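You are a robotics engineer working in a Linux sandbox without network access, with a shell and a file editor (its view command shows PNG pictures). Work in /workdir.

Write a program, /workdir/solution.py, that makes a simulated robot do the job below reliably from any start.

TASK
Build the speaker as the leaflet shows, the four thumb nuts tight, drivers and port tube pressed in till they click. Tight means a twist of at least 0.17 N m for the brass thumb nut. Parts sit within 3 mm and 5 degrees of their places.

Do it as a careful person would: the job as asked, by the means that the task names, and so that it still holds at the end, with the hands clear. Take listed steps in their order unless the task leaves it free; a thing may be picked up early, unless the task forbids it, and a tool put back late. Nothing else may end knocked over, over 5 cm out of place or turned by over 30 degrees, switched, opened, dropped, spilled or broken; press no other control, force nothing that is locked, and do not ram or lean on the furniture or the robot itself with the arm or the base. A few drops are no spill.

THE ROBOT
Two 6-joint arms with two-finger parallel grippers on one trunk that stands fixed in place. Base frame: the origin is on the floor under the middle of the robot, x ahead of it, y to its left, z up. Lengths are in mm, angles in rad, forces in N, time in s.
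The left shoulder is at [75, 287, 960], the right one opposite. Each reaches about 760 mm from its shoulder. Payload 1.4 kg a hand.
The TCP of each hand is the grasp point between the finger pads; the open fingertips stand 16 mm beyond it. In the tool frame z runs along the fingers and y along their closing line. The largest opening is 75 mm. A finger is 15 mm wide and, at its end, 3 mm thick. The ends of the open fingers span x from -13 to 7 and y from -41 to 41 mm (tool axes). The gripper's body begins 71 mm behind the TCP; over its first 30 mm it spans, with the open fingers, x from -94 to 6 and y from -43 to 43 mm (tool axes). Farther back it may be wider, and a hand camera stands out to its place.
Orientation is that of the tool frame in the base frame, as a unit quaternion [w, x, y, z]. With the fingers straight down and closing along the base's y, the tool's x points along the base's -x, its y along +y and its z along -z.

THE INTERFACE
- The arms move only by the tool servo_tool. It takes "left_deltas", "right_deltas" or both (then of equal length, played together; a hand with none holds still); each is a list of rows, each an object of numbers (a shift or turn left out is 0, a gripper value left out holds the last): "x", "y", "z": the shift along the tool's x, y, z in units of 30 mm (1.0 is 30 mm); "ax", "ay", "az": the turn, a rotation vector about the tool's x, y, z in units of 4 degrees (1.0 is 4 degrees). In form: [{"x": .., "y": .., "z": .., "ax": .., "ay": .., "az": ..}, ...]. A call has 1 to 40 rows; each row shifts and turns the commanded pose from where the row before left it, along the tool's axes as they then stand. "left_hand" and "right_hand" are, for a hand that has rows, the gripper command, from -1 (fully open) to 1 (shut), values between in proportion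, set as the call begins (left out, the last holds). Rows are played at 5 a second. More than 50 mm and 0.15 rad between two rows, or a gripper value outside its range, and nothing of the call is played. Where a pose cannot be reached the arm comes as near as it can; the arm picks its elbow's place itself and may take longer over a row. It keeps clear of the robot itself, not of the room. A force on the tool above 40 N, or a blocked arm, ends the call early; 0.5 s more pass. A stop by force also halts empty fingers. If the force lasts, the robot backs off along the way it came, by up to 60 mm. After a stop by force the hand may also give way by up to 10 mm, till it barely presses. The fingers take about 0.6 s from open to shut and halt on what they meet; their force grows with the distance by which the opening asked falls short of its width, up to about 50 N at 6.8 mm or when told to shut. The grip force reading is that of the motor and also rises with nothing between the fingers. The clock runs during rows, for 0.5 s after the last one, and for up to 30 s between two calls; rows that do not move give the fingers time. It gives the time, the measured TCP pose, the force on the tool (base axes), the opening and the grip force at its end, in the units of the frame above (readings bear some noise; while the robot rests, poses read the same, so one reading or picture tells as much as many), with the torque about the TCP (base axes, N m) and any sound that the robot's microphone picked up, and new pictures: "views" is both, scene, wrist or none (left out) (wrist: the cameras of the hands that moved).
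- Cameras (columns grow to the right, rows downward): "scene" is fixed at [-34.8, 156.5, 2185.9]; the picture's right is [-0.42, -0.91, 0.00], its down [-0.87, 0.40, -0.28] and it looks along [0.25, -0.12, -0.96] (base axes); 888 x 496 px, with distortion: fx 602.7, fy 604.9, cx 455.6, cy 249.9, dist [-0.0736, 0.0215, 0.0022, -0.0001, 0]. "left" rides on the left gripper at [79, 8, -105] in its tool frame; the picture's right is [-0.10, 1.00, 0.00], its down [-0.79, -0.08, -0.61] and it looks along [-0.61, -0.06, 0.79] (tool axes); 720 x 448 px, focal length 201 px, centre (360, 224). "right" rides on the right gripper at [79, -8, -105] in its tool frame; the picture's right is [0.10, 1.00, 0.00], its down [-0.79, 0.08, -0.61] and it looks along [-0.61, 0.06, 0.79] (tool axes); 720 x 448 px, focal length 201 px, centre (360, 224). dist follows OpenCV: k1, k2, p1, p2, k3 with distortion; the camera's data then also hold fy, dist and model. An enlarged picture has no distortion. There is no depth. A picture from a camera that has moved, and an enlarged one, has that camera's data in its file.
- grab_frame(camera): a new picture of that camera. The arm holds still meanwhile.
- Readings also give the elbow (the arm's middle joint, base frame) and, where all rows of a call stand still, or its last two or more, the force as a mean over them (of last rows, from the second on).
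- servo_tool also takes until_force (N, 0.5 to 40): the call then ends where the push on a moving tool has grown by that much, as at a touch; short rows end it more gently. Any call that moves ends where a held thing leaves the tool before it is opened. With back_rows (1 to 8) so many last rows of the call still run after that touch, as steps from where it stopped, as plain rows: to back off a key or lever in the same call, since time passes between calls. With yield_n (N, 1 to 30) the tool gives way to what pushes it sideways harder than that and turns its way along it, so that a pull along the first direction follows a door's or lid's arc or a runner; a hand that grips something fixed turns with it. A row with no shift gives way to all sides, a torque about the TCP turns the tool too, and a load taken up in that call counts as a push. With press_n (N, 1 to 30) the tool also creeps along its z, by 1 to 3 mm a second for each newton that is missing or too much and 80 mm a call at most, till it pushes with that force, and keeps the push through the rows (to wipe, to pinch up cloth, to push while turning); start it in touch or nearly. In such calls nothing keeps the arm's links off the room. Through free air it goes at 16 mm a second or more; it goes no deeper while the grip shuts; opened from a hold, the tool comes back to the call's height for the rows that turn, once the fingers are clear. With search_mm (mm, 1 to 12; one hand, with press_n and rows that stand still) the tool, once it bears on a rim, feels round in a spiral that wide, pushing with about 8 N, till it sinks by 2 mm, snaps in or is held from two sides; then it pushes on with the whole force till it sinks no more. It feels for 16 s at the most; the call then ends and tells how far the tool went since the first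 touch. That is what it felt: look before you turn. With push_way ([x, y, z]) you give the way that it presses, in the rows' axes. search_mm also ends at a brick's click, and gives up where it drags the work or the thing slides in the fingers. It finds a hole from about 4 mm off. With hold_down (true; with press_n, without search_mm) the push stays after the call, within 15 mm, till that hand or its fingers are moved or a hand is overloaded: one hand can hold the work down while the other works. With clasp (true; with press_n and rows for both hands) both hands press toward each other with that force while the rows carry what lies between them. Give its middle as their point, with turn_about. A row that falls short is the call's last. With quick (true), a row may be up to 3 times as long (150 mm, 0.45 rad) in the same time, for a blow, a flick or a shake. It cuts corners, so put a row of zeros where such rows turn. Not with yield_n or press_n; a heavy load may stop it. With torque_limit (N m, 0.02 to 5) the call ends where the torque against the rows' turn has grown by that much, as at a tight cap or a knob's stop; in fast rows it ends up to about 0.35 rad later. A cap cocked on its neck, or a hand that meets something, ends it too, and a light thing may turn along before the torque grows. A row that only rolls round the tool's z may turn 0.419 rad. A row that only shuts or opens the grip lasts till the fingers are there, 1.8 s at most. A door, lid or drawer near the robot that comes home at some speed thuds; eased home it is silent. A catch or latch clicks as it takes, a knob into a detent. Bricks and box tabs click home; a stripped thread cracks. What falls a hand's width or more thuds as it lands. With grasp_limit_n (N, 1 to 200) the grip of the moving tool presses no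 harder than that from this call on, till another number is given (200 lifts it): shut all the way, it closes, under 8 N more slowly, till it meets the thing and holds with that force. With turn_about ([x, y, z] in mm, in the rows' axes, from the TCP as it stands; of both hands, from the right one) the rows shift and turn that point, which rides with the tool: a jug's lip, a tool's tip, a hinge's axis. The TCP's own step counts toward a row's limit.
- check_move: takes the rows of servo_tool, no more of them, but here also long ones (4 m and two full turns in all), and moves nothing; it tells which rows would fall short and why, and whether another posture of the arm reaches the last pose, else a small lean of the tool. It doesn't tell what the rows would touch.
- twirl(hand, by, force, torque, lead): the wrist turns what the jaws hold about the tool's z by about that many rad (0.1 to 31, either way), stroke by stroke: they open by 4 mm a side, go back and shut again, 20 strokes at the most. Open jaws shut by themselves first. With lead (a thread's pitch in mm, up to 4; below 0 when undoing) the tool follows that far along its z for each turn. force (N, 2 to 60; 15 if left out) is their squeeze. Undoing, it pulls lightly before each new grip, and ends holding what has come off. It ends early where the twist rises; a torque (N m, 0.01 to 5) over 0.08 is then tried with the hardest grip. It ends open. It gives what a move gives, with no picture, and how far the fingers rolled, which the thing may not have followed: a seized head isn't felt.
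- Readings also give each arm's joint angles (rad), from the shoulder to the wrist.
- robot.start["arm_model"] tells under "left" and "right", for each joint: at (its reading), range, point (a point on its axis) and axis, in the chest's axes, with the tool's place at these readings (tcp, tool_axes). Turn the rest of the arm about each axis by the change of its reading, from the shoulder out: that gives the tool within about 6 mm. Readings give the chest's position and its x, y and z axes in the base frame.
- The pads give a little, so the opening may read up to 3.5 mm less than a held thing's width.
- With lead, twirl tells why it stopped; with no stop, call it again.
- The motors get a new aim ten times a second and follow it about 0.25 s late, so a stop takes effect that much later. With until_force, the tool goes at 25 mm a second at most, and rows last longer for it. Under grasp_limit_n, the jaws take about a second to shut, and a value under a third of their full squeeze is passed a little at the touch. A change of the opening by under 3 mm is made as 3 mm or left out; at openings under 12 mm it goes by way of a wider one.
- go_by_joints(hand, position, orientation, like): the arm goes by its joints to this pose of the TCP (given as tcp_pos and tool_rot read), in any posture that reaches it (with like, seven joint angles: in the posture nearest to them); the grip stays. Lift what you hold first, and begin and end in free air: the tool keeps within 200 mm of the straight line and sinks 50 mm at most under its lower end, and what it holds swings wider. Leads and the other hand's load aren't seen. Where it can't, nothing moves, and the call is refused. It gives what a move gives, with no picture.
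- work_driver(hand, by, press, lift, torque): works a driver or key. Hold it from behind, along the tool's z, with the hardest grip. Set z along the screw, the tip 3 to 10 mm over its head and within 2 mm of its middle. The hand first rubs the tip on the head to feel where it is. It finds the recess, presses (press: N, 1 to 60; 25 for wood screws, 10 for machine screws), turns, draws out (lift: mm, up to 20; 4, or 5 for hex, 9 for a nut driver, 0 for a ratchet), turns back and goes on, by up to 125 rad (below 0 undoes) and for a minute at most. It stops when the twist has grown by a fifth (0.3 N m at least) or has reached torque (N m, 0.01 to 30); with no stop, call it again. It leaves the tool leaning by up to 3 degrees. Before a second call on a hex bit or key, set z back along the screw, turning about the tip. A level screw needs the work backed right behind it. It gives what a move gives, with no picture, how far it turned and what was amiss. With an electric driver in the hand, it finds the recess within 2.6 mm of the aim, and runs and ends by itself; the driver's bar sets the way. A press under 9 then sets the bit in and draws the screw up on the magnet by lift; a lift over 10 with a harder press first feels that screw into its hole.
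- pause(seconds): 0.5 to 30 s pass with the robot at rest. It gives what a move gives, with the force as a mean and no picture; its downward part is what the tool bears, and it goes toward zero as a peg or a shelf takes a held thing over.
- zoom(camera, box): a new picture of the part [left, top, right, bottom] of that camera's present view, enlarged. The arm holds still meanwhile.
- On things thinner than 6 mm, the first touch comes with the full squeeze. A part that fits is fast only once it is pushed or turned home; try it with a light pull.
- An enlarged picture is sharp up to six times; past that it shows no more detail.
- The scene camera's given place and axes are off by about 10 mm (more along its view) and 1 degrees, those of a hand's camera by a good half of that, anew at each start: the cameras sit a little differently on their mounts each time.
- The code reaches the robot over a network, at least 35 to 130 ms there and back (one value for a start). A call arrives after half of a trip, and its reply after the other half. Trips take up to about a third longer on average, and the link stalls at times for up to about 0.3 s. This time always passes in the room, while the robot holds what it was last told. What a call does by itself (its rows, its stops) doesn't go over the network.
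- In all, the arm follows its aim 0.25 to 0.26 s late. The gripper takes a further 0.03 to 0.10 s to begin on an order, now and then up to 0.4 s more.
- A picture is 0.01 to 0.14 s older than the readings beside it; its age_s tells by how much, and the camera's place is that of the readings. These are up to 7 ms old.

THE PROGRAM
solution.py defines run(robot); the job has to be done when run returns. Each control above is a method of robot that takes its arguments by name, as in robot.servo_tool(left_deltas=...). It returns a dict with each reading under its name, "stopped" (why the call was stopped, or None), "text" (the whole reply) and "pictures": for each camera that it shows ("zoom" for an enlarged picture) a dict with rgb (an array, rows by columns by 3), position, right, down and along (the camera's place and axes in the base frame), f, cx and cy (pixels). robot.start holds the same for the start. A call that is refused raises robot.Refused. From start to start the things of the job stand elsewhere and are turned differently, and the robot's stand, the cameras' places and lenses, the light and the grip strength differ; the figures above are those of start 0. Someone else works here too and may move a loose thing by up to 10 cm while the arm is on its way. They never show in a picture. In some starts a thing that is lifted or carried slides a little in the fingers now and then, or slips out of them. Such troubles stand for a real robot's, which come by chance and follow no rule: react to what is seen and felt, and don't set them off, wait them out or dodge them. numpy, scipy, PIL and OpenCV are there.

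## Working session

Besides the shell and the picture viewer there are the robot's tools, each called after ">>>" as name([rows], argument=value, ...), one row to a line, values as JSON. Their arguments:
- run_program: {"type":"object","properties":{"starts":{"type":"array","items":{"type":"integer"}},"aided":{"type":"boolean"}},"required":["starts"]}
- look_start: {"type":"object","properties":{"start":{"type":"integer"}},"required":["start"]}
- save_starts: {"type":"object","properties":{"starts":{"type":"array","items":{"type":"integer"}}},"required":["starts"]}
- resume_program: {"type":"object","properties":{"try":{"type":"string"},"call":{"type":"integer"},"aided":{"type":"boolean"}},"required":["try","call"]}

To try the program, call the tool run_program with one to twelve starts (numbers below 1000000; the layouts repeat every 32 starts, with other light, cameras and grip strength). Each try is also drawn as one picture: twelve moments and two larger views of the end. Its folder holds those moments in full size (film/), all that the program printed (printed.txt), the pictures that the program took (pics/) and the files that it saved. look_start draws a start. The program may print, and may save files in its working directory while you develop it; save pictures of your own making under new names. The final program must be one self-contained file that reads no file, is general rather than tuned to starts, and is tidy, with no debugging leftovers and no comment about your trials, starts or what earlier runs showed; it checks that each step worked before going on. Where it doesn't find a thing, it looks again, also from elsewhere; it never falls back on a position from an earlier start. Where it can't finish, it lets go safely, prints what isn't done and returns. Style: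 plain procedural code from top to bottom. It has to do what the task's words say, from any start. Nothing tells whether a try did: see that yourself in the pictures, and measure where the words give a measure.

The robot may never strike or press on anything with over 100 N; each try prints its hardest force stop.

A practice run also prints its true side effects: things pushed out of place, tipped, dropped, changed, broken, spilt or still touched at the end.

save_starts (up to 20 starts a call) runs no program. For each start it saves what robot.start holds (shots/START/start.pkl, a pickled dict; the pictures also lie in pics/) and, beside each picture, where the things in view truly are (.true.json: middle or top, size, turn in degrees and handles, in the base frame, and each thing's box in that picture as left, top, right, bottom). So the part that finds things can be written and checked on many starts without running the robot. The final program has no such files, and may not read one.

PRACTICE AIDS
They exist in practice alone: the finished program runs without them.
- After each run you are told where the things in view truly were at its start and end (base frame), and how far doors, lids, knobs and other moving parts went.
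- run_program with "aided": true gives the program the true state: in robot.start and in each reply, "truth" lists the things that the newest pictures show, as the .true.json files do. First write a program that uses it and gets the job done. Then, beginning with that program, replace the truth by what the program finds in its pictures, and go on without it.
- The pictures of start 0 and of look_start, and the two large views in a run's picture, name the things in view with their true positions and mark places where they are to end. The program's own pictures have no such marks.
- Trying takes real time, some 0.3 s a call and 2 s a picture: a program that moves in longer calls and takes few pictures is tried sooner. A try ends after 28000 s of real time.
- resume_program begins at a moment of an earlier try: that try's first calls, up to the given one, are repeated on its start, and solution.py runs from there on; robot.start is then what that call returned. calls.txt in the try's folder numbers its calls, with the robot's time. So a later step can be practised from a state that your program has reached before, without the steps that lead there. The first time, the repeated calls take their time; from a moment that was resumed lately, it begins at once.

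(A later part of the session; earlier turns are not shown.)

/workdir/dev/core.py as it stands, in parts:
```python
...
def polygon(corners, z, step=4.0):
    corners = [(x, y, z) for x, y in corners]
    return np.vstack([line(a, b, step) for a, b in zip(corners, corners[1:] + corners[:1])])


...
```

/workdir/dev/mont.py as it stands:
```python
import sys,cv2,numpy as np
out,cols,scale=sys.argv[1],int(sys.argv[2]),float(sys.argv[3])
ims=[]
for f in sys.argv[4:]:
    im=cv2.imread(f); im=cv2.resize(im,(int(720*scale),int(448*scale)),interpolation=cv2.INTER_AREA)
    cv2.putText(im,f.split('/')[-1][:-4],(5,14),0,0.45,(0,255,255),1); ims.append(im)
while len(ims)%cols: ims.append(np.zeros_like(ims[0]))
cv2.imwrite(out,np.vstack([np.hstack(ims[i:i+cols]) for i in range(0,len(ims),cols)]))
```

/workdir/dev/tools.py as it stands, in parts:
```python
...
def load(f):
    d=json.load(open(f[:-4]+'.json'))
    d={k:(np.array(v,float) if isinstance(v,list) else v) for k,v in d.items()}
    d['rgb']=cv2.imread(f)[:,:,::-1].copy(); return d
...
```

View /workdir/dev/a.png

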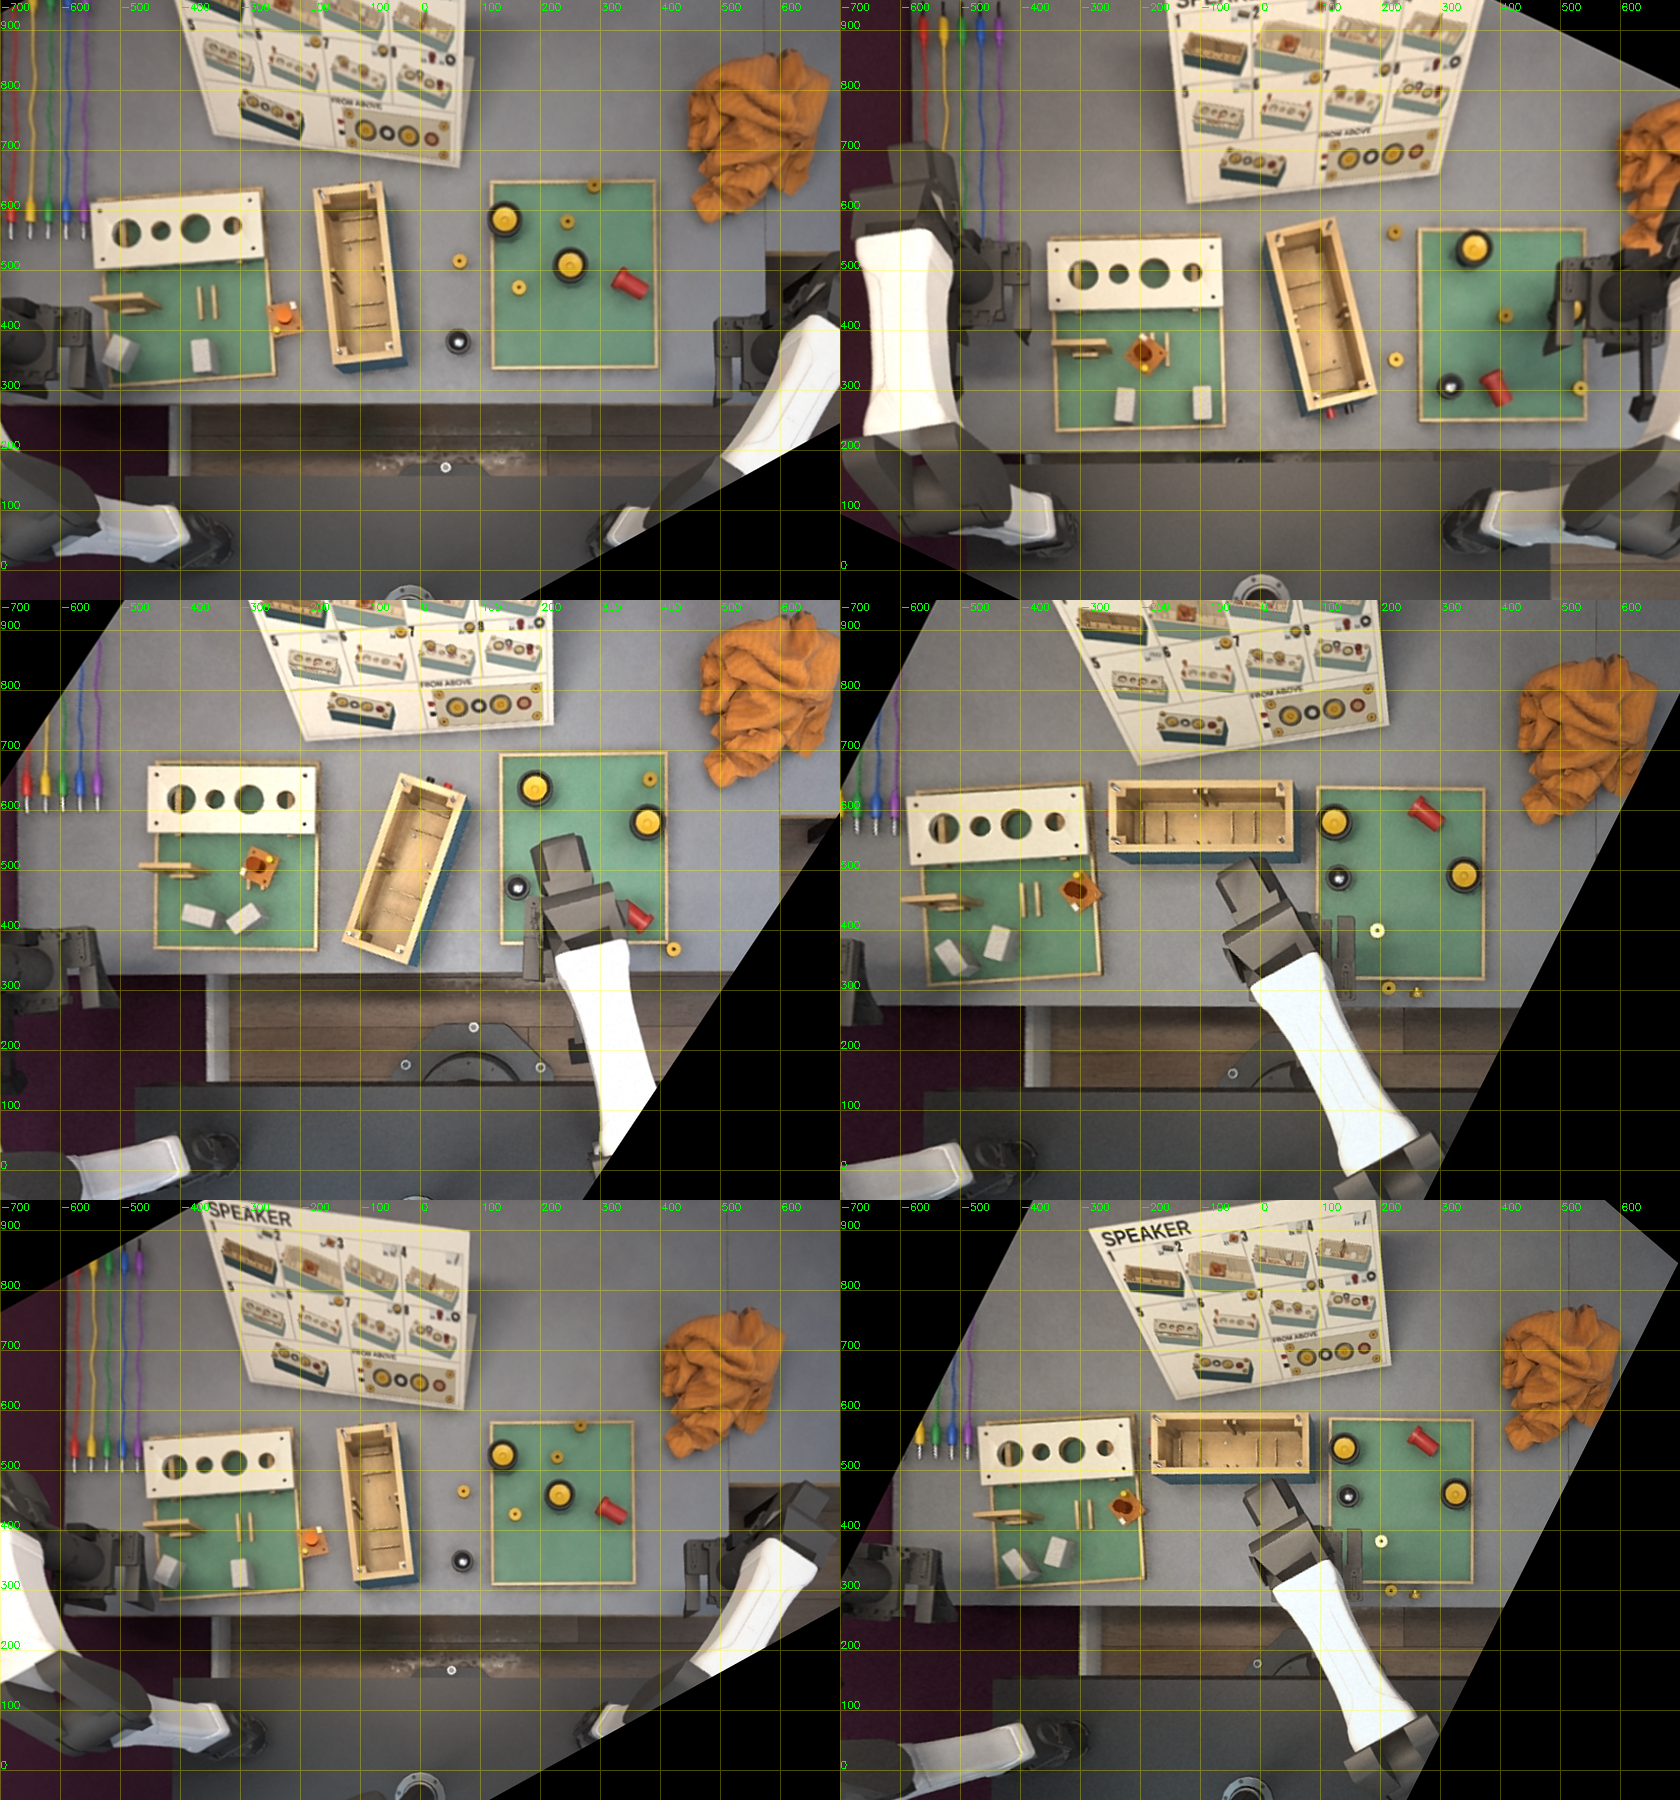

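```bash
mkdir -p /workdir/src; cd /workdir
cat > src/a_geometry.py <<'E'
"""Builds the speaker kit. Lengths are in mm; a pose is a 4 x 4 matrix in the base frame."""
from types import SimpleNamespace

import cv2
import numpy as np
from scipy import ndimage
from scipy.optimize import least_squares
from scipy.spatial import ConvexHull
from scipy.spatial.transform import Rotation

HANDS = ('left', 'right')
TABLE = 740.0
UP = np.array([0.0, 0.0, 1.0])

cell = SimpleNamespace()


class Trouble(Exception):
    """A step did not work."""


# ---------------------------------------------------------------- geometry

def unit(v):
    v = np.asarray(v, float)
    return v / np.maximum(np.linalg.norm(v, axis=-1, keepdims=True), 1e-9)


def shift(x=0.0, y=0.0, z=0.0):
    at = np.stack(np.broadcast_arrays(x, y, z), -1)
    pose = np.tile(np.eye(4), at.shape[:-1] + (1, 1))
    pose[..., :3, 3] = at
    return pose


def spin(axis, degrees):
    angle = np.radians(degrees)
    i, j = {'x': (1, 2), 'y': (2, 0), 'z': (0, 1)}[axis]
    pose = np.tile(np.eye(4), np.shape(angle) + (1, 1))
    pose[..., i, i] = pose[..., j, j] = np.cos(angle)
    pose[..., j, i], pose[..., i, j] = np.sin(angle), -np.sin(angle)
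    return pose


def frame(at, axes):
    pose = shift(*at)
    pose[:3, :3] = Rotation.from_matrix(axes).as_matrix()
    return pose


def inv(pose):
    return np.linalg.inv(pose)


def apply(pose, points):
    points = np.asarray(points, float)
    if points.ndim == 1:
        return pose[..., :3, :3] @ points + pose[..., :3, 3]
    return points @ np.swapaxes(pose[..., :3, :3], -1, -2) + pose[..., None, :3, 3]


def nudge(pose, twist):
    """The pose, shifted by twist[:3] and turned about its own origin by the rotation vector twist[3:] (rad)."""
    moved = shift(*(pose[:3, 3] + twist[:3]))
    moved[:3, :3] = Rotation.from_rotvec(twist[3:]).as_matrix() @ pose[:3, :3]
    return moved


def twist_between(a, b):
    turn = b[..., :3, :3] @ np.swapaxes(a[..., :3, :3], -1, -2)
    return np.concatenate([b[..., :3, 3] - a[..., :3, 3], Rotation.from_matrix(turn).as_rotvec()], -1)


def gap(a, b):
    """Distance (mm) and angle (degrees) between two poses."""
    twist = twist_between(a, b)
    return np.linalg.norm(twist[..., :3], axis=-1), np.degrees(np.linalg.norm(twist[..., 3:], axis=-1))


def heading(pose):
    return np.degrees(np.arctan2(pose[..., 1, 0], pose[..., 0, 0]))


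def product(*families):
    """Every product of one pose from each family."""
    poses = np.eye(4)[None]
    for family in families:
        poses = (poses[:, None] @ np.reshape(family, (-1, 4, 4))).reshape(-1, 4, 4)
    return poses


E
cat > src/b_kinematics.py <<'E'
# ---------------------------------------------------------------- the arms

FEET = {'left': shift(60, 300, 960), 'right': shift(60, -300, 960)}
UPPER_ARM, FOREARM, CRANK, WRIST = 264.0, 252.3, 13.75, 74.0
WRIST_TO_TCP = np.array([44.3, 0.0, 166.3])
JOINT_LOW = np.array([-140.0, -88.0, 42.0, -88.0, -88.0, -118.0])
JOINT_HIGH = np.array([140.0, 118.0, 175.0, 88.0, 88.0, 118.0])

# What the readings do not know: 6 joint offsets (degrees), the sag of 4 joints (degrees per metre of lever),
# the foot's shift and lean, and the camera's shift and turn on its mount.
FLAWS_USUAL = np.r_[np.zeros(6), 0.0, -3.0, 8.0, 12.0, np.zeros(11)]
FLAWS_SPREAD = np.r_[np.full(6, 2.5), 2.0, 2.0, 3.0, 4.0, 4.0, 4.0, 4.0, 0.5, 0.5, 4.0, 4.0, 8.0, 0.5, 0.5, 0.5]


def links(joints):
    """Frames at the shoulder, elbow, wrist bend, wrist swing and TCP, from the arm's foot."""
    q = np.moveaxis(joints, -1, 0)
    shoulder = spin('z', -q[0]) @ shift(20) @ spin('y', q[1])
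    elbow = shoulder @ shift(z=UPPER_ARM) @ spin('y', q[2] - CRANK)
    bend = elbow @ shift(z=FOREARM) @ spin('y', q[3] + CRANK)
    swing = bend @ shift(z=WRIST) @ spin('x', -q[4])
    return shoulder, elbow, bend, swing, swing @ spin('z', -q[5]) @ shift(*WRIST_TO_TCP)


def solve_joints(tool):
    """Joint angles (degrees) for tool poses given from the arm's foot; an arm that is too short comes out straight."""
    wrist = apply(tool, -WRIST_TO_TCP)
    azimuth = np.degrees(np.arctan2(wrist[..., 1], wrist[..., 0]))
    axes = spin('z', -azimuth) @ tool
    pitch = np.arctan2(axes[..., 0, 2], axes[..., 2, 2]) % (2 * np.pi)
    out = np.hypot(wrist[..., 0], wrist[..., 1]) - 20 - WRIST * np.sin(pitch)
    up = wrist[..., 2] - WRIST * np.cos(pitch)
    fold = np.arccos(np.clip((out ** 2 + up ** 2 - UPPER_ARM ** 2 - FOREARM ** 2) / (2 * UPPER_ARM * FOREARM), -1, 1))
    lean = np.arctan2(out, up) - np.arctan2(FOREARM * np.sin(fold), UPPER_ARM + FOREARM * np.cos(fold))
    swing, roll = np.arcsin(np.clip(axes[..., 1, 2], -1, 1)), -np.arctan2(axes[..., 1, 0], axes[..., 1, 1])
    joints = np.degrees(np.stack([np.radians(-azimuth), lean, fold, pitch - lean - fold, swing, roll], -1))
    return joints + (0, 0, CRANK, -CRANK, 0, 0)


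def joint_errors(flaws, joints):
    *hinges, tool = links(joints)
    weight_at = apply(tool, np.array([-44.0, 0.0, -110.0]))
    axes = [hinge[..., :3, 1] for hinge in hinges[:3]] + [-hinges[3][..., :3, 0]]
    errors = np.zeros(np.shape(joints)) + flaws[:6]
    for j, (hinge, axis) in enumerate(zip(hinges, axes)):
        errors[..., j + 1] += flaws[6 + j] * np.cross(axis, hinge[..., :3, 3] - weight_at)[..., 2] / 1000
    return errors


def true_foot(hand, flaws):
    return nudge(FEET[hand], np.r_[flaws[10:13], np.radians(flaws[13:15]), 0])


def true_tool(hand, flaws, read):
    joints = solve_joints(inv(FEET[hand]) @ read)
    return true_foot(hand, flaws) @ links(joints + joint_errors(flaws, joints))[-1]


def true_camera(hand, flaws, read, camera):
    mount = inv(read) @ camera
    mount[..., :3, 3] += flaws[15:18]
    mount[..., :3, :3] = Rotation.from_rotvec(flaws[18:], degrees=True).as_matrix() @ mount[..., :3, :3]
    return true_tool(hand, flaws, read) @ mount


def joints_for(hand, tool):
    """The joint readings at which the tool truly stands at these poses."""
    flaws = cell.flaws[hand]
    joints = solve_joints(inv(true_foot(hand, flaws)) @ tool)
    return joints - joint_errors(flaws, joints - flaws[:6])


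def tool_for(hand, joints):
    flaws = cell.flaws[hand]
    return true_foot(hand, flaws) @ links(joints + joint_errors(flaws, joints))[-1]


def leeway(hand, tool):
    """Degrees between the joints and their nearest stop at these poses."""
    joints = joints_for(hand, tool)
    return np.minimum(joints - JOINT_LOW, JOINT_HIGH - joints).min(-1)


E
cat src/a_geometry.py src/b_kinematics.py > dev/lib.py; cd dev; cat > t.py <<'E'
from lib import *
import pickle
np.set_printoptions(precision=2,suppress=True,linewidth=200)
def rd(r,h):
    q=r[h+'_tool_rot']; return frame(r[h+'_tcp_pos'],Rotation.from_quat(np.roll(q,-1)).as_matrix())
for run in ('010_start4','010_start17'):
  L=pickle.load(open(f'../runs/{run}/log.pkl','rb'))
  for h in HANDS:
    T=np.array([rd(e['state'],h) for e in L]); Q=np.degrees([np.delete(e['state'][h+'_joint angles'],2) for e in L])-[0,0,0,0,90,0]
    F=FEET[h]@links(Q)[-1]; d=twist_between(F,T); print(run,h,d.mean(0)*[1,1,1,57,57,57],d.std(0)*[1,1,1,57,57,57])
    q=solve_joints(inv(FEET[h])@T); print('   ',(q-Q).mean(0),(q-Q).std(0),abs(twist_between(FEET[h]@links(q)[-1],T)).max())
  out,am=pickle.load(open(f'cal_{run}.pkl','rb'))
  for h in HANDS:
    D=[o for o in out if o['h']==h]
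    read=FEET[h]@links(np.degrees([np.delete(o['q'],2) for o in D])-[0,0,0,0,90,0])[-1]
    cam=np.array([o['cam'] for o in D]); M=np.array([o['r']['pose'] for o in D]); C0=D[0]['C']
    W=np.array([np.linalg.inv(np.linalg.cholesky(np.linalg.inv(o['r']['info'])+np.diag(np.r_[[.3]*3,[.001]*3]**2))) for o in D])
    def res(x,idx,raw=False):
        fl=FLAWS_USUAL+FLAWS_SPREAD*x[:21]; C=nudge(C0,np.r_[x[21:23],0,0,0,x[23]/100])
        d=twist_between(cam@inv(true_camera(h,fl,read,cam))@C,M)
        if raw: return d*[1,1,1,57.3,57.3,57.3],fl
        return np.r_[(W@d[...,None])[idx].ravel(),x[:21]]
    for idx in (np.arange(len(D)),np.arange(0,len(D),5),np.arange(2,len(D),7)):
        r=least_squares(res,np.zeros(24),args=(idx,),loss='soft_l1'); d,fl=res(r.x,idx,True)
        print(h,len(idx),'rms',np.sqrt((d**2).mean(0)),fl)
E
python3 t.py
```

```text
010_start4 left [ 0.16 -0.02  0.1  -0.01 -0.04  0.  ] [0.24 0.21 0.23 0.05 0.07 0.06]
    [-0.02  0.01 -0.05  0.02 -0.03 -0.01] [0.04 0.06 0.07 0.06 0.06 0.07] 2.2737367544323206e-13
010_start4 right [ 0.18 59.92  0.11  1.28 -0.03 -7.49] [  0.37 489.11   0.26  13.55   0.07  78.42]
    [-0.01  0.02 -0.06  0.01  2.4  69.54] [93.15  0.07  0.09  0.08  9.66 66.61] 1.8118839761882555e-13
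left 35 rms [0.64 0.76 0.29 0.2  0.14 0.15] [-0.01 -2.11  2.15  0.48 -0.21 -3.48  3.58 -5.28 14.46 14.93 -0.   -0.   -3.37  0.49 -0.41  3.03  3.72 -3.94  0.26 -0.33  0.  ]
left 7 rms [0.87 0.85 0.53 0.23 0.17 0.19] [-0.   -1.97  1.86  0.21 -0.06 -3.37  3.52 -2.09 11.53 11.86  0.    0.   -4.57 -0.   -0.66  2.1   3.87 -4.75  0.37 -0.25 -0.  ]
left 5 rms [0.83 1.02 0.7  0.13 0.12 0.18] [-0.01 -0.57  1.04  0.36 -0.01 -3.27  0.53 -2.67  8.87 11.9  -0.   -0.   -0.63  0.45 -0.17  3.55  4.11 -3.46  0.36 -0.23 -0.02]
right 35 rms [2.43 3.56 2.96 1.06 1.01 0.6 ] [ -0.21   3.09  -1.38  -0.87   1.39   0.6    4.96  -2.54   3.77 -20.32   0.    -0.    -4.93  -2.56  -3.54   4.6    2.95   0.27   0.16  -0.2    0.2 ]
right 7 rms [4.1  3.   4.01 1.12 0.97 0.58] [ -0.05  -2.2    1.46  -0.28   1.52   1.57   4.5   -2.21  12.22 -29.52  -0.     0.     3.92  -2.26  -2.5    1.75   5.75  16.25   0.11   0.37   1.78]
right 5 rms [3.85 3.38 5.23 1.26 1.4  0.61] [ -0.18  -0.69   0.32  -2.51   2.51   1.39  10.29  -2.04   6.94 -39.8   -0.    -0.     1.41  -1.46  -2.38   2.02   9.34   2.97   1.73  -0.59   1.02]
010_start17 left [ 0.09 -0.05  0.12 -0.01  0.    0.03] [0.2  0.24 0.3  0.04 0.07 0.06]
    [ 0.    0.03 -0.07  0.05  0.    0.03] [0.05 0.04 0.08 0.07 0.06 0.07] 1.3677947663381929e-13
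010_start17 right [  0.28 -30.66  -0.03  -3.96  -0.02   9.78] [  0.33 493.5    0.26  11.56   0.08  70.22]
    [16.34  0.03 -0.03 -0.01  0.4  70.01] [94.97  0.05  0.07  0.07 12.73 73.82] 1.7053025658242404e-13
left 35 rms [0.69 0.75 0.38 0.14 0.22 0.18] [-0.01 -0.68  2.17  1.27  1.92  1.    2.01 -3.04 12.63 12.91 -0.   -0.   -0.16 -0.05 -0.67 -6.98 -2.09  7.69 -0.23  0.08  0.  ]
left 7 rms [0.9  1.08 0.68 0.16 0.18 0.19] [ 0.04 -1.32  1.76  1.69  1.54  0.79  2.16 -2.2  12.39 10.   -0.    0.   -1.24  0.31 -0.81 -7.06 -1.69  9.78 -0.3   0.2   0.01]
left 5 rms [1.08 1.09 0.73 0.2  0.19 0.17] [ 0.   -1.4   2.23  1.44  2.04  1.14  1.67 -2.56  9.01 13.18 -0.    0.   -7.33  0.14 -0.31 -8.18 -2.24  2.96 -0.24  0.16  0.01]
right 35 rms [2.62 6.65 1.8  1.49 0.77 0.44] [-0.02  1.55 -7.85  1.25  2.44  0.81  1.88 12.   -2.24 -0.9  -0.   -0.   -5.28  1.64  1.76  6.8   3.7   4.75  0.04 -0.48  0.22]
right 7 rms [3.57 9.22 3.3  0.99 0.88 0.23] [  0.23  -0.59  -2.66   1.06   0.41   1.21   2.43  -4.51   5.47  11.35   0.     0.   -26.71   2.51   1.32   3.9    3.85 -24.29  -0.61   0.1    0.33]
right 5 rms [4.77 8.18 2.53 1.99 0.72 0.48] [ 0.    3.46 -3.43 -1.3   1.64  2.45  1.12  3.16 12.85  9.29  0.    0.    0.16  2.01  0.    4.33  4.23  4.06 -0.34 -0.83 -0.34]
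```

```bash
cd /workdir; P=runs/008_start15/pics; python3 dev/mont.py dev/a.png 2 1 shots/21/pics/000_left.png shots/3/pics/000_right.png $P/011_left.png $P/016_left.png $P/013_zoom.png $P/018_zoom.png; cat $P/013_zoom.json; grep -n "zoom" runs/008_start15/calls.txt | head -3
```

```text
{"position": [250.7, -79.8, 1111.9], "right": [-0.0949, 0.9955, 0.0093], "down": [0.7826, 0.0687, 0.6188], "along": [0.6153, 0.066, -0.7855], "f": 502.2, "cx": 360.0, "cy": 134.0, "age_s": 0.036}10:10 13.0 s zoom
11:11 13.1 s zoom
15:15 15.2 s zoom
```

View /workdir/dev/a.png

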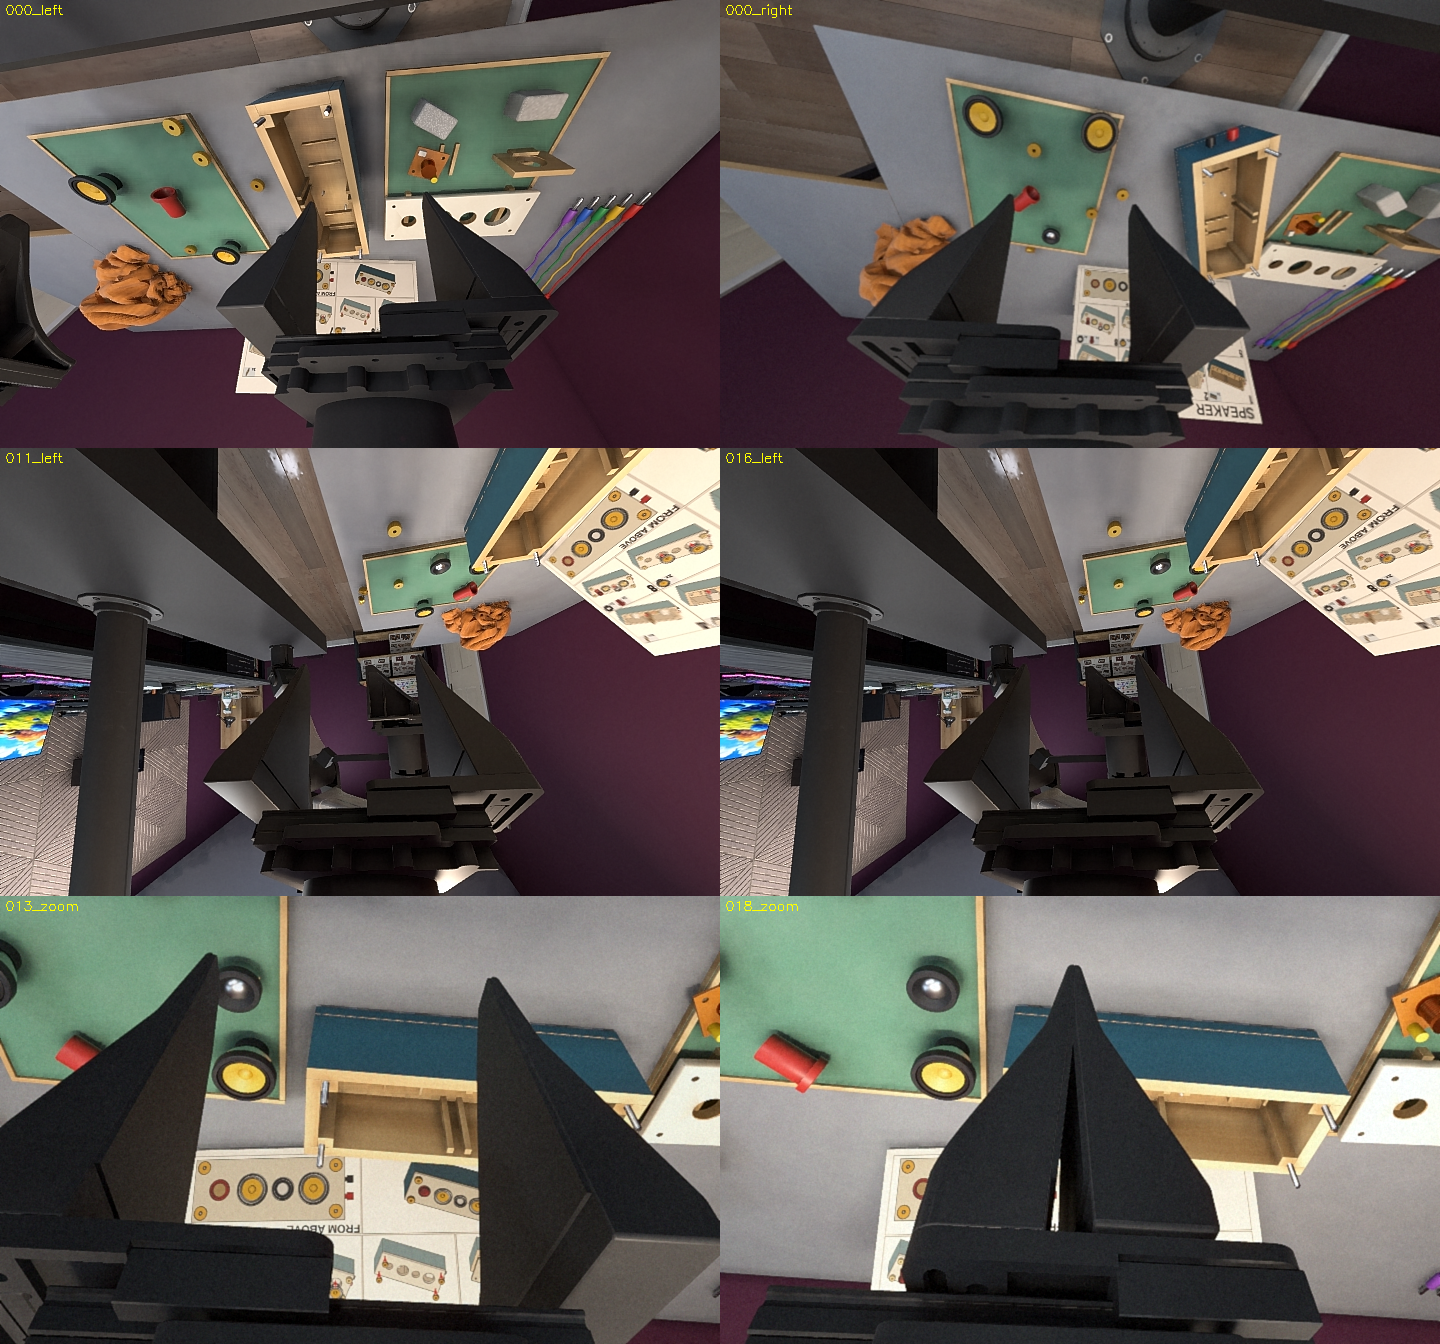

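```bash
cd /workdir; python3 - <<'E'
import re
s=open('src/b_kinematics.py').read()
s=s.replace("np.r_[np.zeros(6), 0.0, -3.0, 8.0, 12.0, np.zeros(11)]","np.r_[np.zeros(6), 2.5, -3.0, 12.5, 13.0, np.zeros(11)]")
s=s.replace("2.0, 2.0, 3.0, 4.0, 4.0, 4.0, 4.0, 0.5","2.0, 2.0, 2.5, 2.5, 4.0, 4.0, 4.0, 0.5")
a=s.index('def true_camera'); b=s.index('def joints_for')
s=s[:a]+'''def true_mount(hand, flaws):
    return nudge(cell.mounts[hand], np.r_[flaws[15:18], np.radians(flaws[18:])])


def true_camera(hand, flaws, told):
    return true_tool(hand, flaws, told @ inv(cell.mounts[hand])) @ true_mount(hand, flaws)


'''+s[b:]
open('src/b_kinematics.py','w').write(s)
E
cat > src/c_shapes.py <<'E'
# ---------------------------------------------------------------- shapes
# A solid is convex and is given by its corners. An edge point is a place and a direction.

def block(x0, x1, y0, y1, z0, z1):
    return np.array([(x, y, z) for x in (x0, x1) for y in (y0, y1) for z in (z0, z1)], float)


def ring(radius, z, x=0.0, y=0.0, count=48):
    a = np.arange(count) * 2 * np.pi / count
    return np.c_[x + radius * np.cos(a), y + radius * np.sin(a), np.full(count, z), -np.sin(a), np.cos(a), 0 * a]


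def drum(radius, z0, z1, x=0.0, y=0.0):
    return np.vstack([ring(radius, z, x, y)[:, :3] for z in (z0, z1)])


def loop(corners, step=3.0):
    """Evenly spaced edge points round a closed polygon."""
    corners = np.vstack([corners, corners[:1]]).astype(float)
    sides = np.diff(corners, axis=0)
    ends = np.r_[0, np.cumsum(np.linalg.norm(sides, axis=1))]
    along = np.arange(step / 2, ends[-1], step)
    side = np.searchsorted(ends, along) - 1
    return np.c_[corners[side] + (along - ends[side])[:, None] * unit(sides[side]), unit(sides[side])]


def rectangle(x, y, z, step=3.0):
    return loop([(-x, -y, z), (x, -y, z), (x, y, z), (-x, y, z)], step)


def flip(edges):
    return edges * (1, 1, 1, -1, -1, -1)


def skin(solids, step):
    """Points on the solids' surfaces."""
    points = []
    for solid in solids:
        for a, b, c in solid[ConvexHull(solid).simplices]:
            n = int(max(np.linalg.norm(v) for v in (b - a, c - a, c - b)) * 1.5 / step) + 1
            u, v = np.triu_indices(n + 1)
            points.append(a + np.outer(u, b - a) / n + np.outer(n - v, c - a) / n)
    points = np.vstack([solid for solid in solids if len(solid) < 30] + points)
    return points[np.unique(np.round(points / step), axis=0, return_index=True)[1]]


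# Sections of a finger: height along the tool's z, back edge, thickness.
FINGER = [(16, -4, 2.5), (-11, -29, 7), (-34, -53, 16), (-44, -94, 20), (-62, -94, 24)]
HAND_BODY = [block(-96, 8, -48, 48, -105, -59), block(66, 98, -17, 17, -135, -101), block(-20, 70, -8, 8, -135, -115)]
WRIST_BODY = [block(-76, -12, -32, 32, -200, -105)]


def fingers(opening):
    sections = [block(back, 6, opening / 2, opening / 2 + thick, z, z)[::2] for z, back, thick in FINGER]
    return [np.vstack(pair) * (1, side, 1) for side in (1, -1) for pair in zip(sections, sections[1:])]


FINGER_POINTS = skin(fingers(0)[:4], 5.0)
BODY_POINTS = np.vstack([skin(HAND_BODY, 9.0), skin(WRIST_BODY, 18.0)])


def hand_points(opening):
    finger = FINGER_POINTS + (0, opening / 2, 0)
    return np.vstack([finger, finger * (1, -1, 1), BODY_POINTS])


E
cat > src/e_moving.py <<'E'
# ---------------------------------------------------------------- moving

MAP_CORNER, MAP_SIZE = np.array([60, -760]), np.array([860, 1520])
PARKED = {'left': np.array([-45.0, -25, 110, 72, 0, 0]), 'right': np.array([55.0, -25, 110, 72, 0, 0])}


def call(name, **arguments):
    reply = getattr(cell.robot, name)(**arguments)
    if reply.get('time_s') is not None:
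        cell.readings.update(reply)
    return reply


def read_tool(hand):
    axes = Rotation.from_quat(np.roll(cell.readings[hand + '_tool_rot'], -1)).as_matrix()
    return frame(cell.readings[hand + '_tcp_pos'], axes)


def tool(hand):
    return true_tool(hand, cell.flaws[hand], read_tool(hand))


def width(hand):
    return cell.readings[hand + '_width']


def stance(x, y, z, yaw=0.0, tilt=0.0):
    """The tool pointing down, its fingertips tilted away from its camera's side."""
    return shift(x, y, z) @ spin('z', yaw) @ spin('y', 180 - np.asarray(tilt))


def height_map(things, margin):
    """The height of whatever lies within the margin of each square millimetre."""
    solids = [apply(thing.pose, solid) for thing in things for solid in thing.kind.solids]
    heights = np.full(MAP_SIZE, TABLE, 'float32')
    for solid in sorted(solids, key=lambda corners: corners[:, 2].max()):
        outline = cv2.convexHull(np.round(solid[:, :2] - MAP_CORNER)[:, ::-1].astype('int32'))
        cv2.fillConvexPoly(heights, outline, float(solid[:, 2].max()))
    return cv2.dilate(heights, cv2.getStructuringElement(cv2.MORPH_ELLIPSE, (2 * margin + 1,) * 2))


def headroom(heights, poses, points):
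    """How far points that ride on these poses could be lowered before they touch."""
    room = []
    for some in np.array_split(np.float32(poses), 1 + len(poses) // 300):
        placed = np.float32(points) @ some[:, :3, :3].transpose(0, 2, 1) + some[:, None, :3, 3]
        x, y = (np.clip(placed[..., k] - (MAP_CORNER[k] - 0.5), 0, MAP_SIZE[k] - 1).astype('int32') for k in (0, 1))
        room.append((placed[..., 2] - heights[x, y]).min(1))
    return np.concatenate(room)


def standing(*left_out):
    return [thing for thing in cell.things if thing is not cell.held and not any(thing is other for other in left_out)]


def rows_along(hand, way, pace):
    joints = np.clip(joints_for(hand, np.asarray(way)), JOINT_LOW - (0, 0, 8, 0, 0, 0), JOINT_HIGH)
    reads = [read_tool(hand), *(FEET[hand] @ links(joints)[-1])]
    rows = []
    for a, b in zip(reads, reads[1:]):
        distance, angle = gap(a, b)
        count = int(max(distance / pace, angle / min(pace / 3, 7.5))) + 1
        step = twist_between(a, b) / count
        for k in range(count):
            back = nudge(a, step * k)[:3, :3].T
            values = np.r_[back @ step[:3] / 30, np.degrees(back @ step[3:]) / 4]
            rows.append(dict(zip(('x', 'y', 'z', 'ax', 'ay', 'az'), values.tolist())))
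    return rows


def servo(hand, rows, opening=None, **options):
    if opening is not None:
        options[hand + '_hand'] = float(np.clip(1 - opening / 37.5, -1, 1))
    for first in range(0, len(rows), 40):
        reply = call('servo_tool', **{hand + '_deltas': rows[first:first + 40]}, **options)
        if reply['stopped']:
            break
    return reply


def still(count):
    return [{'x': 0.0}] * count


def move(hand, goal, pace=30.0, within=None, **options):
    """Go straight to a pose; with a tolerance, make up for what the soft joints lag behind."""
    reply = servo(hand, rows_along(hand, [goal], pace) + still(1), **options)
    for _ in range(4):
        distance, angle = gap(tool(hand), goal)
        if within is None or reply['stopped'] or (distance < within and angle < within):
            break
        reply = servo(hand, rows_along(hand, [goal], pace) + still(1), **options)
    return reply


def travel(hand, goal, within=None, opening=None):
    """Go to a pose by way of the joints, over everything that stands in between."""
    if cell.active not in (hand, None):
        travel(cell.active, tool_for(cell.active, PARKED[cell.active]))
    cell.active = hand
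    start, end = joints_for(hand, tool(hand)), joints_for(hand, goal)
    way = tool_for(hand, np.linspace(start, end, int(np.abs(end - start).max() / 4.5) + 3))
    points = hand_points(max(width(hand), opening or 0))
    if cell.held:
        points = np.vstack([points, apply(cell.in_hand, cell.held.kind.points)])
    room = headroom(height_map(standing(), 14), way, points) - 18
    if room.min() < 0:
        way[:, 2, 3] = np.maximum(way[:, 2, 3], (way[:, 2, 3] - room)[room < 0].max())
    rows = rows_along(hand, [*way, goal], 30.0 if cell.held else 45.0)
    reply = servo(hand, rows + still(1), opening)
    if within and not reply['stopped']:
        reply = move(hand, goal, within=within)
    return reply


E
cat > dev/harness.py <<'E'


# ======== dev harness (not in the final program)
import pickle, sys, time, traceback
np.set_printoptions(precision=2, suppress=True, linewidth=200)
LOG=[]; NOTE=open('note.txt','w') if 'NO_FILES' not in globals() else sys.stdout
def note(*a): print('%.0f #%d'%(cell.readings['time_s'],len(LOG)-1),*a,file=NOTE,flush=True)
_call=call
def call(name, **kw):
    r=_call(name,**kw)
    LOG.append(dict(name=name,kw=kw,r={k:v for k,v in r.items() if k!='pictures'},state={k:v for k,v in cell.readings.items() if k not in('pictures','truth','arm_model')},
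        pics={c:{k:v for k,v in p.items() if k!='rgb'} for c,p in (r.get('pictures') or {}).items()},flaws={h:f.copy() for h,f in cell.flaws.items()},tag=getattr(cell,'tag',None)))
    if r.get('stopped'): note('STOP',name,r['stopped'])
    return r
def dev_start(robot):
    r=robot.start
    LOG.append(dict(name='start',kw=None,r={k:v for k,v in r.items() if k!='pictures'},state={k:v for k,v in r.items() if k!='pictures'},pics={c:{k:v for k,v in p.items() if k!='rgb'} for c,p in (r.get('pictures') or {}).items()}))
def dev_save(): pickle.dump(LOG,open('log.pkl','wb'))
E
cat > dev/x1.py <<'E'
SURVEY=[(300,-200,1005,0,8),(390,-340,965,25,22),(440,-130,975,85,15),(510,-190,935,0,15),(430,-260,965,-75,10),(330,-40,985,-20,5),(310,-330,935,20,-3)]
def run(robot):
    cell.robot=robot; cell.readings=dict(robot.start); cell.flaws={h:FLAWS_USUAL.copy() for h in HANDS}; cell.things=[]; cell.held=None; cell.active=None
    dev_start(robot)
    try:
        cell.active='right'
        for h in HANDS:
            s=-1 if h=='left' else 1
            for i,(x,y,z,yaw,tilt) in enumerate(SURVEY):
                g=stance(x,s*y,z,s*yaw,tilt)
                travel(h,g)
                if i==0:
                    call('zoom',camera=h,box=[270,160,450,272])
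                    servo(h,still(3),0)
                    call('zoom',camera=h,box=[270,160,450,272])
                call('zoom',camera=h,box=[0,0,720,448])
                note(h,i,leeway(h,g),gap(tool(h),g),joints_for(h,g))
        travel('right',tool_for('right',PARKED['right'])); note(gap(tool('right'),tool_for('right',PARKED['right'])))
    finally: dev_save()
E
cat > dev/build.sh <<'E'
#!/bin/bash
# build.sh [x.py] : with an argument, a dev build (harness + experiment); without, the final program
cd /workdir; cat src/[a-z]_*.py > dev/lib.py
if [ -n "$1" ]; then cat dev/lib.py dev/harness.py "$@" > solution.py; else cp dev/lib.py solution.py; fi
python3 -m py_compile solution.py
E
chmod +x dev/build.sh; dev/build.sh dev/x1.py; cd dev; python3 - <<'E'
import time; t=time.time()
from lib import *
print(time.time()-t,len(FINGER_POINTS),len(BODY_POINTS))
np.set_printoptions(precision=1,suppress=True)
cell.flaws={h:FLAWS_USUAL.copy() for h in HANDS}
exec(open('x1.py').read().split('\n')[0])
for v in SURVEY: print(joints_for('right',stance(*v)),leeway('right',stance(*v)), apply(stance(*v),hand_points(0)).max(0)[0],apply(stance(*v),hand_points(0)).min(0))
for h in HANDS: print(tool_for(h,PARKED[h])[:3,3])
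E
```

```text
0.629263162612915 650 735
[-21.   -1.   99.1  74.3  -2.9 -20.8] 13.696677411442337 386.96158201946474 [ 184.2 -248.   988.3]
[  9.    3.4 104.4  53.3  12.2  32. ] 34.72758999727948 470.9247920261744 [ 254.6 -415.2  947.9]
[-24.1  30.2  65.5  76.5  13.2  60.1] 11.484917957446484 494.56830345934736 [ 389.1 -260.6  958. ]
[-13.7  39.7  59.4  65.6  -3.6 -13.3] 17.374419369907763 589.4089896866615 [ 380.4 -238.   918. ]
[ -3.9  21.4  80.9  75.6  -9.9 -78.8] 12.358912870752974 498.1819280011911 [ 376.9 -353.8  948.2]
[-40.   24.9  71.6  80.7  -4.4 -59.9] 7.292342370444771 431.4521034284403 [ 221.4 -116.1  968.5]
[  2.3   7.2 107.8  67.9  -1.2  22.2] 20.0576264330699 421.6676978793181 [ 217.2 -377.6  918.8]
[ 202.   442.  1044.3]
[ 175.2 -464.5 1044.3]
```

>>> run_program(starts=[0,21,24])

```text
start 0: the program ran to its end; ended at 72 s after 37 calls; force stops 0; side effects: none; picture: runs/012_start0/film.png
truly, at the start (base frame, mm): speaker cabinet middle [454.0, 78.0, 794.0], turned -23.0 degrees; crossover middle [404.0, 330.0, 770.0], turned -93.0 degrees; window brace middle [410.0, 450.0, 782.0], turned -93.0 degrees; damping pad middle [304.0, 425.0, 768.0], turned -1.0 degrees; damping pad middle [333.0, 296.0, 768.0], turned -48.0 degrees; speaker baffle middle [524.0, 359.0, 768.0], turned -93.0 degrees; woofer middle [582.0, -135.0, 768.0], turned 2.0 degrees; woofer middle [354.0, -269.0, 768.0], turned -169.0 degrees; tweeter middle [392.0, -106.0, 761.0], turned -171.0 degrees; port tube middle [560.0, -326.0, 765.0], turned 170.0 degrees; brass thumb nut middle [493.0, -85.0, 755.0], turned 40.0 degrees; brass thumb nut middle [510.0, -184.0, 755.0], turned 102.0 degrees; brass thumb nut middle [384.0, -332.0, 755.0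], turned -133.0 degrees; brass thumb nut middle [445.0, -208.0, 755.0], turned -19.0 degrees; driver parts board middle [445.0, -212.0, 746.0], turned -90.0 degrees; cabinet parts board middle [436.0, 363.0, 753.0], turned -93.0 degrees
truly, at the end (base frame, mm): speaker cabinet middle [454.0, 78.0, 794.0], turned -23.0 degrees; crossover middle [404.0, 330.0, 770.0], turned -93.0 degrees; window brace middle [410.0, 450.0, 782.0], turned -93.0 degrees; damping pad middle [304.0, 425.0, 768.0], turned -1.0 degrees; damping pad middle [333.0, 296.0, 768.0], turned -48.0 degrees; speaker baffle middle [524.0, 359.0, 768.0], turned -93.0 degrees; woofer middle [582.0, -135.0, 768.0], turned 2.0 degrees; woofer middle [354.0, -269.0, 768.0], turned -169.0 degrees; tweeter middle [392.0, -106.0, 761.0], turned -171.0 degrees; port tube middle [560.0, -326.0, 765.0], turned 170.0 degrees; brass thumb nut middle [493.0, -85.0, 755.0], turned 40.0 degrees; brass thumb nut middle [510.0, -184.0, 755.0], turned 102.0 degrees; brass thumb nut middle [384.0, -332.0, 755.0], turned -133.0 degrees; brass thumb nut middle [445.0, -208.0, 755.0], turned -19.0 degrees; cabinet parts board middle [436.0, 363.0, 753.0], turned -93.0 degrees

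start 21: the program ran to its end; ended at 73 s after 37 calls; force stops 0; side effects: none; picture: runs/012_start21/film.png
truly, at the start (base frame, mm): speaker cabinet middle [370.0, -79.0, 794.0], turned -178.0 degrees; crossover middle [355.0, 94.0, 767.0], turned -108.0 degrees; window brace middle [356.0, 248.0, 782.0], turned -92.0 degrees; damping pad middle [275.0, 226.0, 768.0], turned -2.0 degrees; damping pad middle [278.0, 92.0, 768.0], turned 149.0 degrees; speaker baffle middle [471.0, 158.0, 768.0], turned -92.0 degrees; woofer middle [522.0, -359.0, 768.0], turned 44.0 degrees; woofer middle [325.0, -494.0, 768.0], turned 160.0 degrees; tweeter middle [512.0, -216.0, 753.0], turned -57.0 degrees; port tube middle [377.0, -400.0, 765.0], turned -14.0 degrees; brass thumb nut middle [300.0, -286.0, 755.0], turned 7.0 degrees; brass thumb nut middle [364.0, -220.0, 747.0], turned 44.0 degrees; brass thumb nut middle [518.0, -465.0, 755.0], turned -95.0 degrees; brass thumb nut middle [248.0, -297.0, 755.0], turned -41.0 degrees; driver parts board middle [395.0, -412.0, 746.0], turned -90.0 degrees; cabinet parts board middle [383.0, 162.0, 753.0], turned -92.0 degrees
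truly, at the end (base frame, mm): speaker cabinet middle [370.0, -79.0, 794.0], turned -178.0 degrees; crossover middle [355.0, 94.0, 767.0], turned -108.0 degrees; window brace middle [356.0, 248.0, 782.0], turned -92.0 degrees; damping pad middle [275.0, 226.0, 768.0], turned -2.0 degrees; damping pad middle [278.0, 92.0, 768.0], turned 149.0 degrees; speaker baffle middle [471.0, 158.0, 768.0], turned -92.0 degrees; woofer middle [522.0, -359.0, 768.0], turned 44.0 degrees; woofer middle [325.0, -494.0, 768.0], turned 160.0 degrees; tweeter middle [512.0, -216.0, 753.0], turned -57.0 degrees; port tube middle [377.0, -400.0, 765.0], turned -14.0 degrees; brass thumb nut middle [300.0, -286.0, 755.0], turned 7.0 degrees; brass thumb nut middle [364.0, -220.0, 747.0], turned 44.0 degrees; brass thumb nut middle [518.0, -465.0, 755.0], turned -95.0 degrees; brass thumb nut middle [248.0, -297.0, 755.0], turned -41.0 degrees; driver parts board middle [395.0, -412.0, 746.0], turned -90.0 degrees; blue plug middle [502.0, 444.0, 747.0], turned -90.0 degrees

start 24: the program ran to its end; ended at 73 s after 37 calls; force stops 0; side effects: none; picture: runs/012_start24/film.png
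truly, at the start (base frame, mm): speaker cabinet middle [538.0, -33.0, 794.0], turned -174.0 degrees; crossover middle [526.0, 158.0, 766.0], turned -2.0 degrees; window brace middle [515.0, 317.0, 782.0], turned -90.0 degrees; damping pad middle [444.0, 337.0, 768.0], turned -127.0 degrees; damping pad middle [445.0, 204.0, 768.0], turned -39.0 degrees; speaker baffle middle [633.0, 232.0, 768.0], turned -90.0 degrees; woofer middle [581.0, -198.0, 760.0], turned 107.0 degrees; woofer middle [653.0, -492.0, 768.0], turned 127.0 degrees; tweeter middle [451.0, -245.0, 753.0], turned 88.0 degrees; port tube middle [560.0, -425.0, 765.0], turned -11.0 degrees; brass thumb nut middle [511.0, -256.0, 747.0], turned -176.0 degrees; brass thumb nut middle [534.0, -357.0, 755.0], turned 62.0 degrees; brass thumb nut middle [486.0, -538.0, 755.0], turned -168.0 degrees; brass thumb nut middle [610.0, -409.0, 755.0], turned -123.0 degrees; cabinet parts board middle [545.0, 232.0, 753.0], turned -90.0 degrees; driver parts board middle [552.0, -434.0, 746.0], turned -91.0 degrees
truly, at the end (base frame, mm): speaker cabinet middle [538.0, -33.0, 794.0], turned -174.0 degrees; crossover middle [526.0, 158.0, 766.0], turned -2.0 degrees; window brace middle [515.0, 317.0, 782.0], turned -90.0 degrees; damping pad middle [444.0, 337.0, 768.0], turned -127.0 degrees; damping pad middle [445.0, 204.0, 768.0], turned -39.0 degrees; speaker baffle middle [633.0, 232.0, 768.0], turned -90.0 degrees; woofer middle [581.0, -198.0, 760.0], turned 107.0 degrees; woofer middle [653.0, -492.0, 768.0], turned 127.0 degrees; tweeter middle [451.0, -245.0, 753.0], turned 88.0 degrees; port tube middle [560.0, -425.0, 765.0], turned -11.0 degrees; brass thumb nut middle [511.0, -256.0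, 747.0], turned -176.0 degrees; brass thumb nut middle [534.0, -357.0, 755.0], turned 62.0 degrees; brass thumb nut middle [486.0, -538.0, 755.0], turned -168.0 degrees; brass thumb nut middle [610.0, -409.0, 755.0], turned -123.0 degrees
```

```bash
cd /workdir; ls runs | tail -3; cat runs/*_start24/note.txt
```

```text
012_start0
012_start21
012_start24
9 #6 left 0 13.696677411442337 (np.float64(1.1767883517815136), np.float64(0.2379243962711235)) [20.98 -0.97 99.12 74.3   2.89 20.8 ]
13 #8 left 1 34.72758999727948 (np.float64(3.2096132995640927), np.float64(0.25023379719765887)) [ -8.95   3.43 104.36  53.27 -12.22 -31.98]
16 #10 left 2 11.484917957446484 (np.float64(0.8976211130625936), np.float64(0.29826917932861297)) [ 24.07  30.18  65.47  76.52 -13.23 -60.08]
21 #12 left 3 17.374419369907763 (np.float64(2.3281746662193337), np.float64(0.8813433387306616)) [13.74 39.74 59.37 65.6   3.57 13.29]
26 #14 left 4 12.358912870752974 (np.float64(3.387266759609231), np.float64(0.1807226705716815)) [ 3.94 21.36 80.88 75.64  9.93 78.77]
29 #16 left 5 7.292342370444771 (np.float64(3.3385474584608623), np.float64(0.9756398396593479)) [39.99 24.93 71.63 80.71  4.38 59.9 ]
34 #18 left 6 20.0576264330699 (np.float64(1.3557356046602518), np.float64(0.7843875463456215)) [ -2.27   7.16 107.79  67.94   1.15 -22.24]
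44 #24 right 0 13.696677411442337 (np.float64(3.345122814300358), np.float64(0.7175350534031923)) [-20.98  -0.97  99.12  74.3   -2.89 -20.8 ]
48 #26 right 1 34.72758999727948 (np.float64(1.0418892665127508), np.float64(0.5479472303206483)) [  8.95   3.43 104.36  53.27  12.22  31.98]
51 #28 right 2 11.484917957446484 (np.float64(5.023159108096357), np.float64(0.8068385466622675)) [-24.07  30.18  65.47  76.52  13.23  60.08]
56 #30 right 3 17.374419369907763 (np.float64(3.7569011392904708), np.float64(0.7187543080653628)) [-13.74  39.74  59.37  65.6   -3.57 -13.29]
61 #32 right 4 12.358912870752974 (np.float64(2.834549575921689), np.float64(0.6181398147211993)) [ -3.94  21.36  80.88  75.64  -9.93 -78.77]
64 #34 right 5 7.292342370444771 (np.float64(3.355270840693828), np.float64(1.6608668262988362)) [-39.99  24.93  71.63  80.71  -4.38 -59.9 ]
70 #36 right 6 20.0576264330699 (np.float64(3.155254056569126), np.float64(1.0336027492018058)) [  2.27   7.16 107.79  67.94  -1.15  22.24]
74 #37 (np.float64(3.629666189625284), np.float64(0.5638412385853986))
```

```bash
cd /workdir; P=runs/012_start24/pics; F=($(ls $P/*zoom.png)); python3 dev/mont.py dev/a.png 3 0.85 ${F[@]:0:18}
```

```text
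(no output)
```

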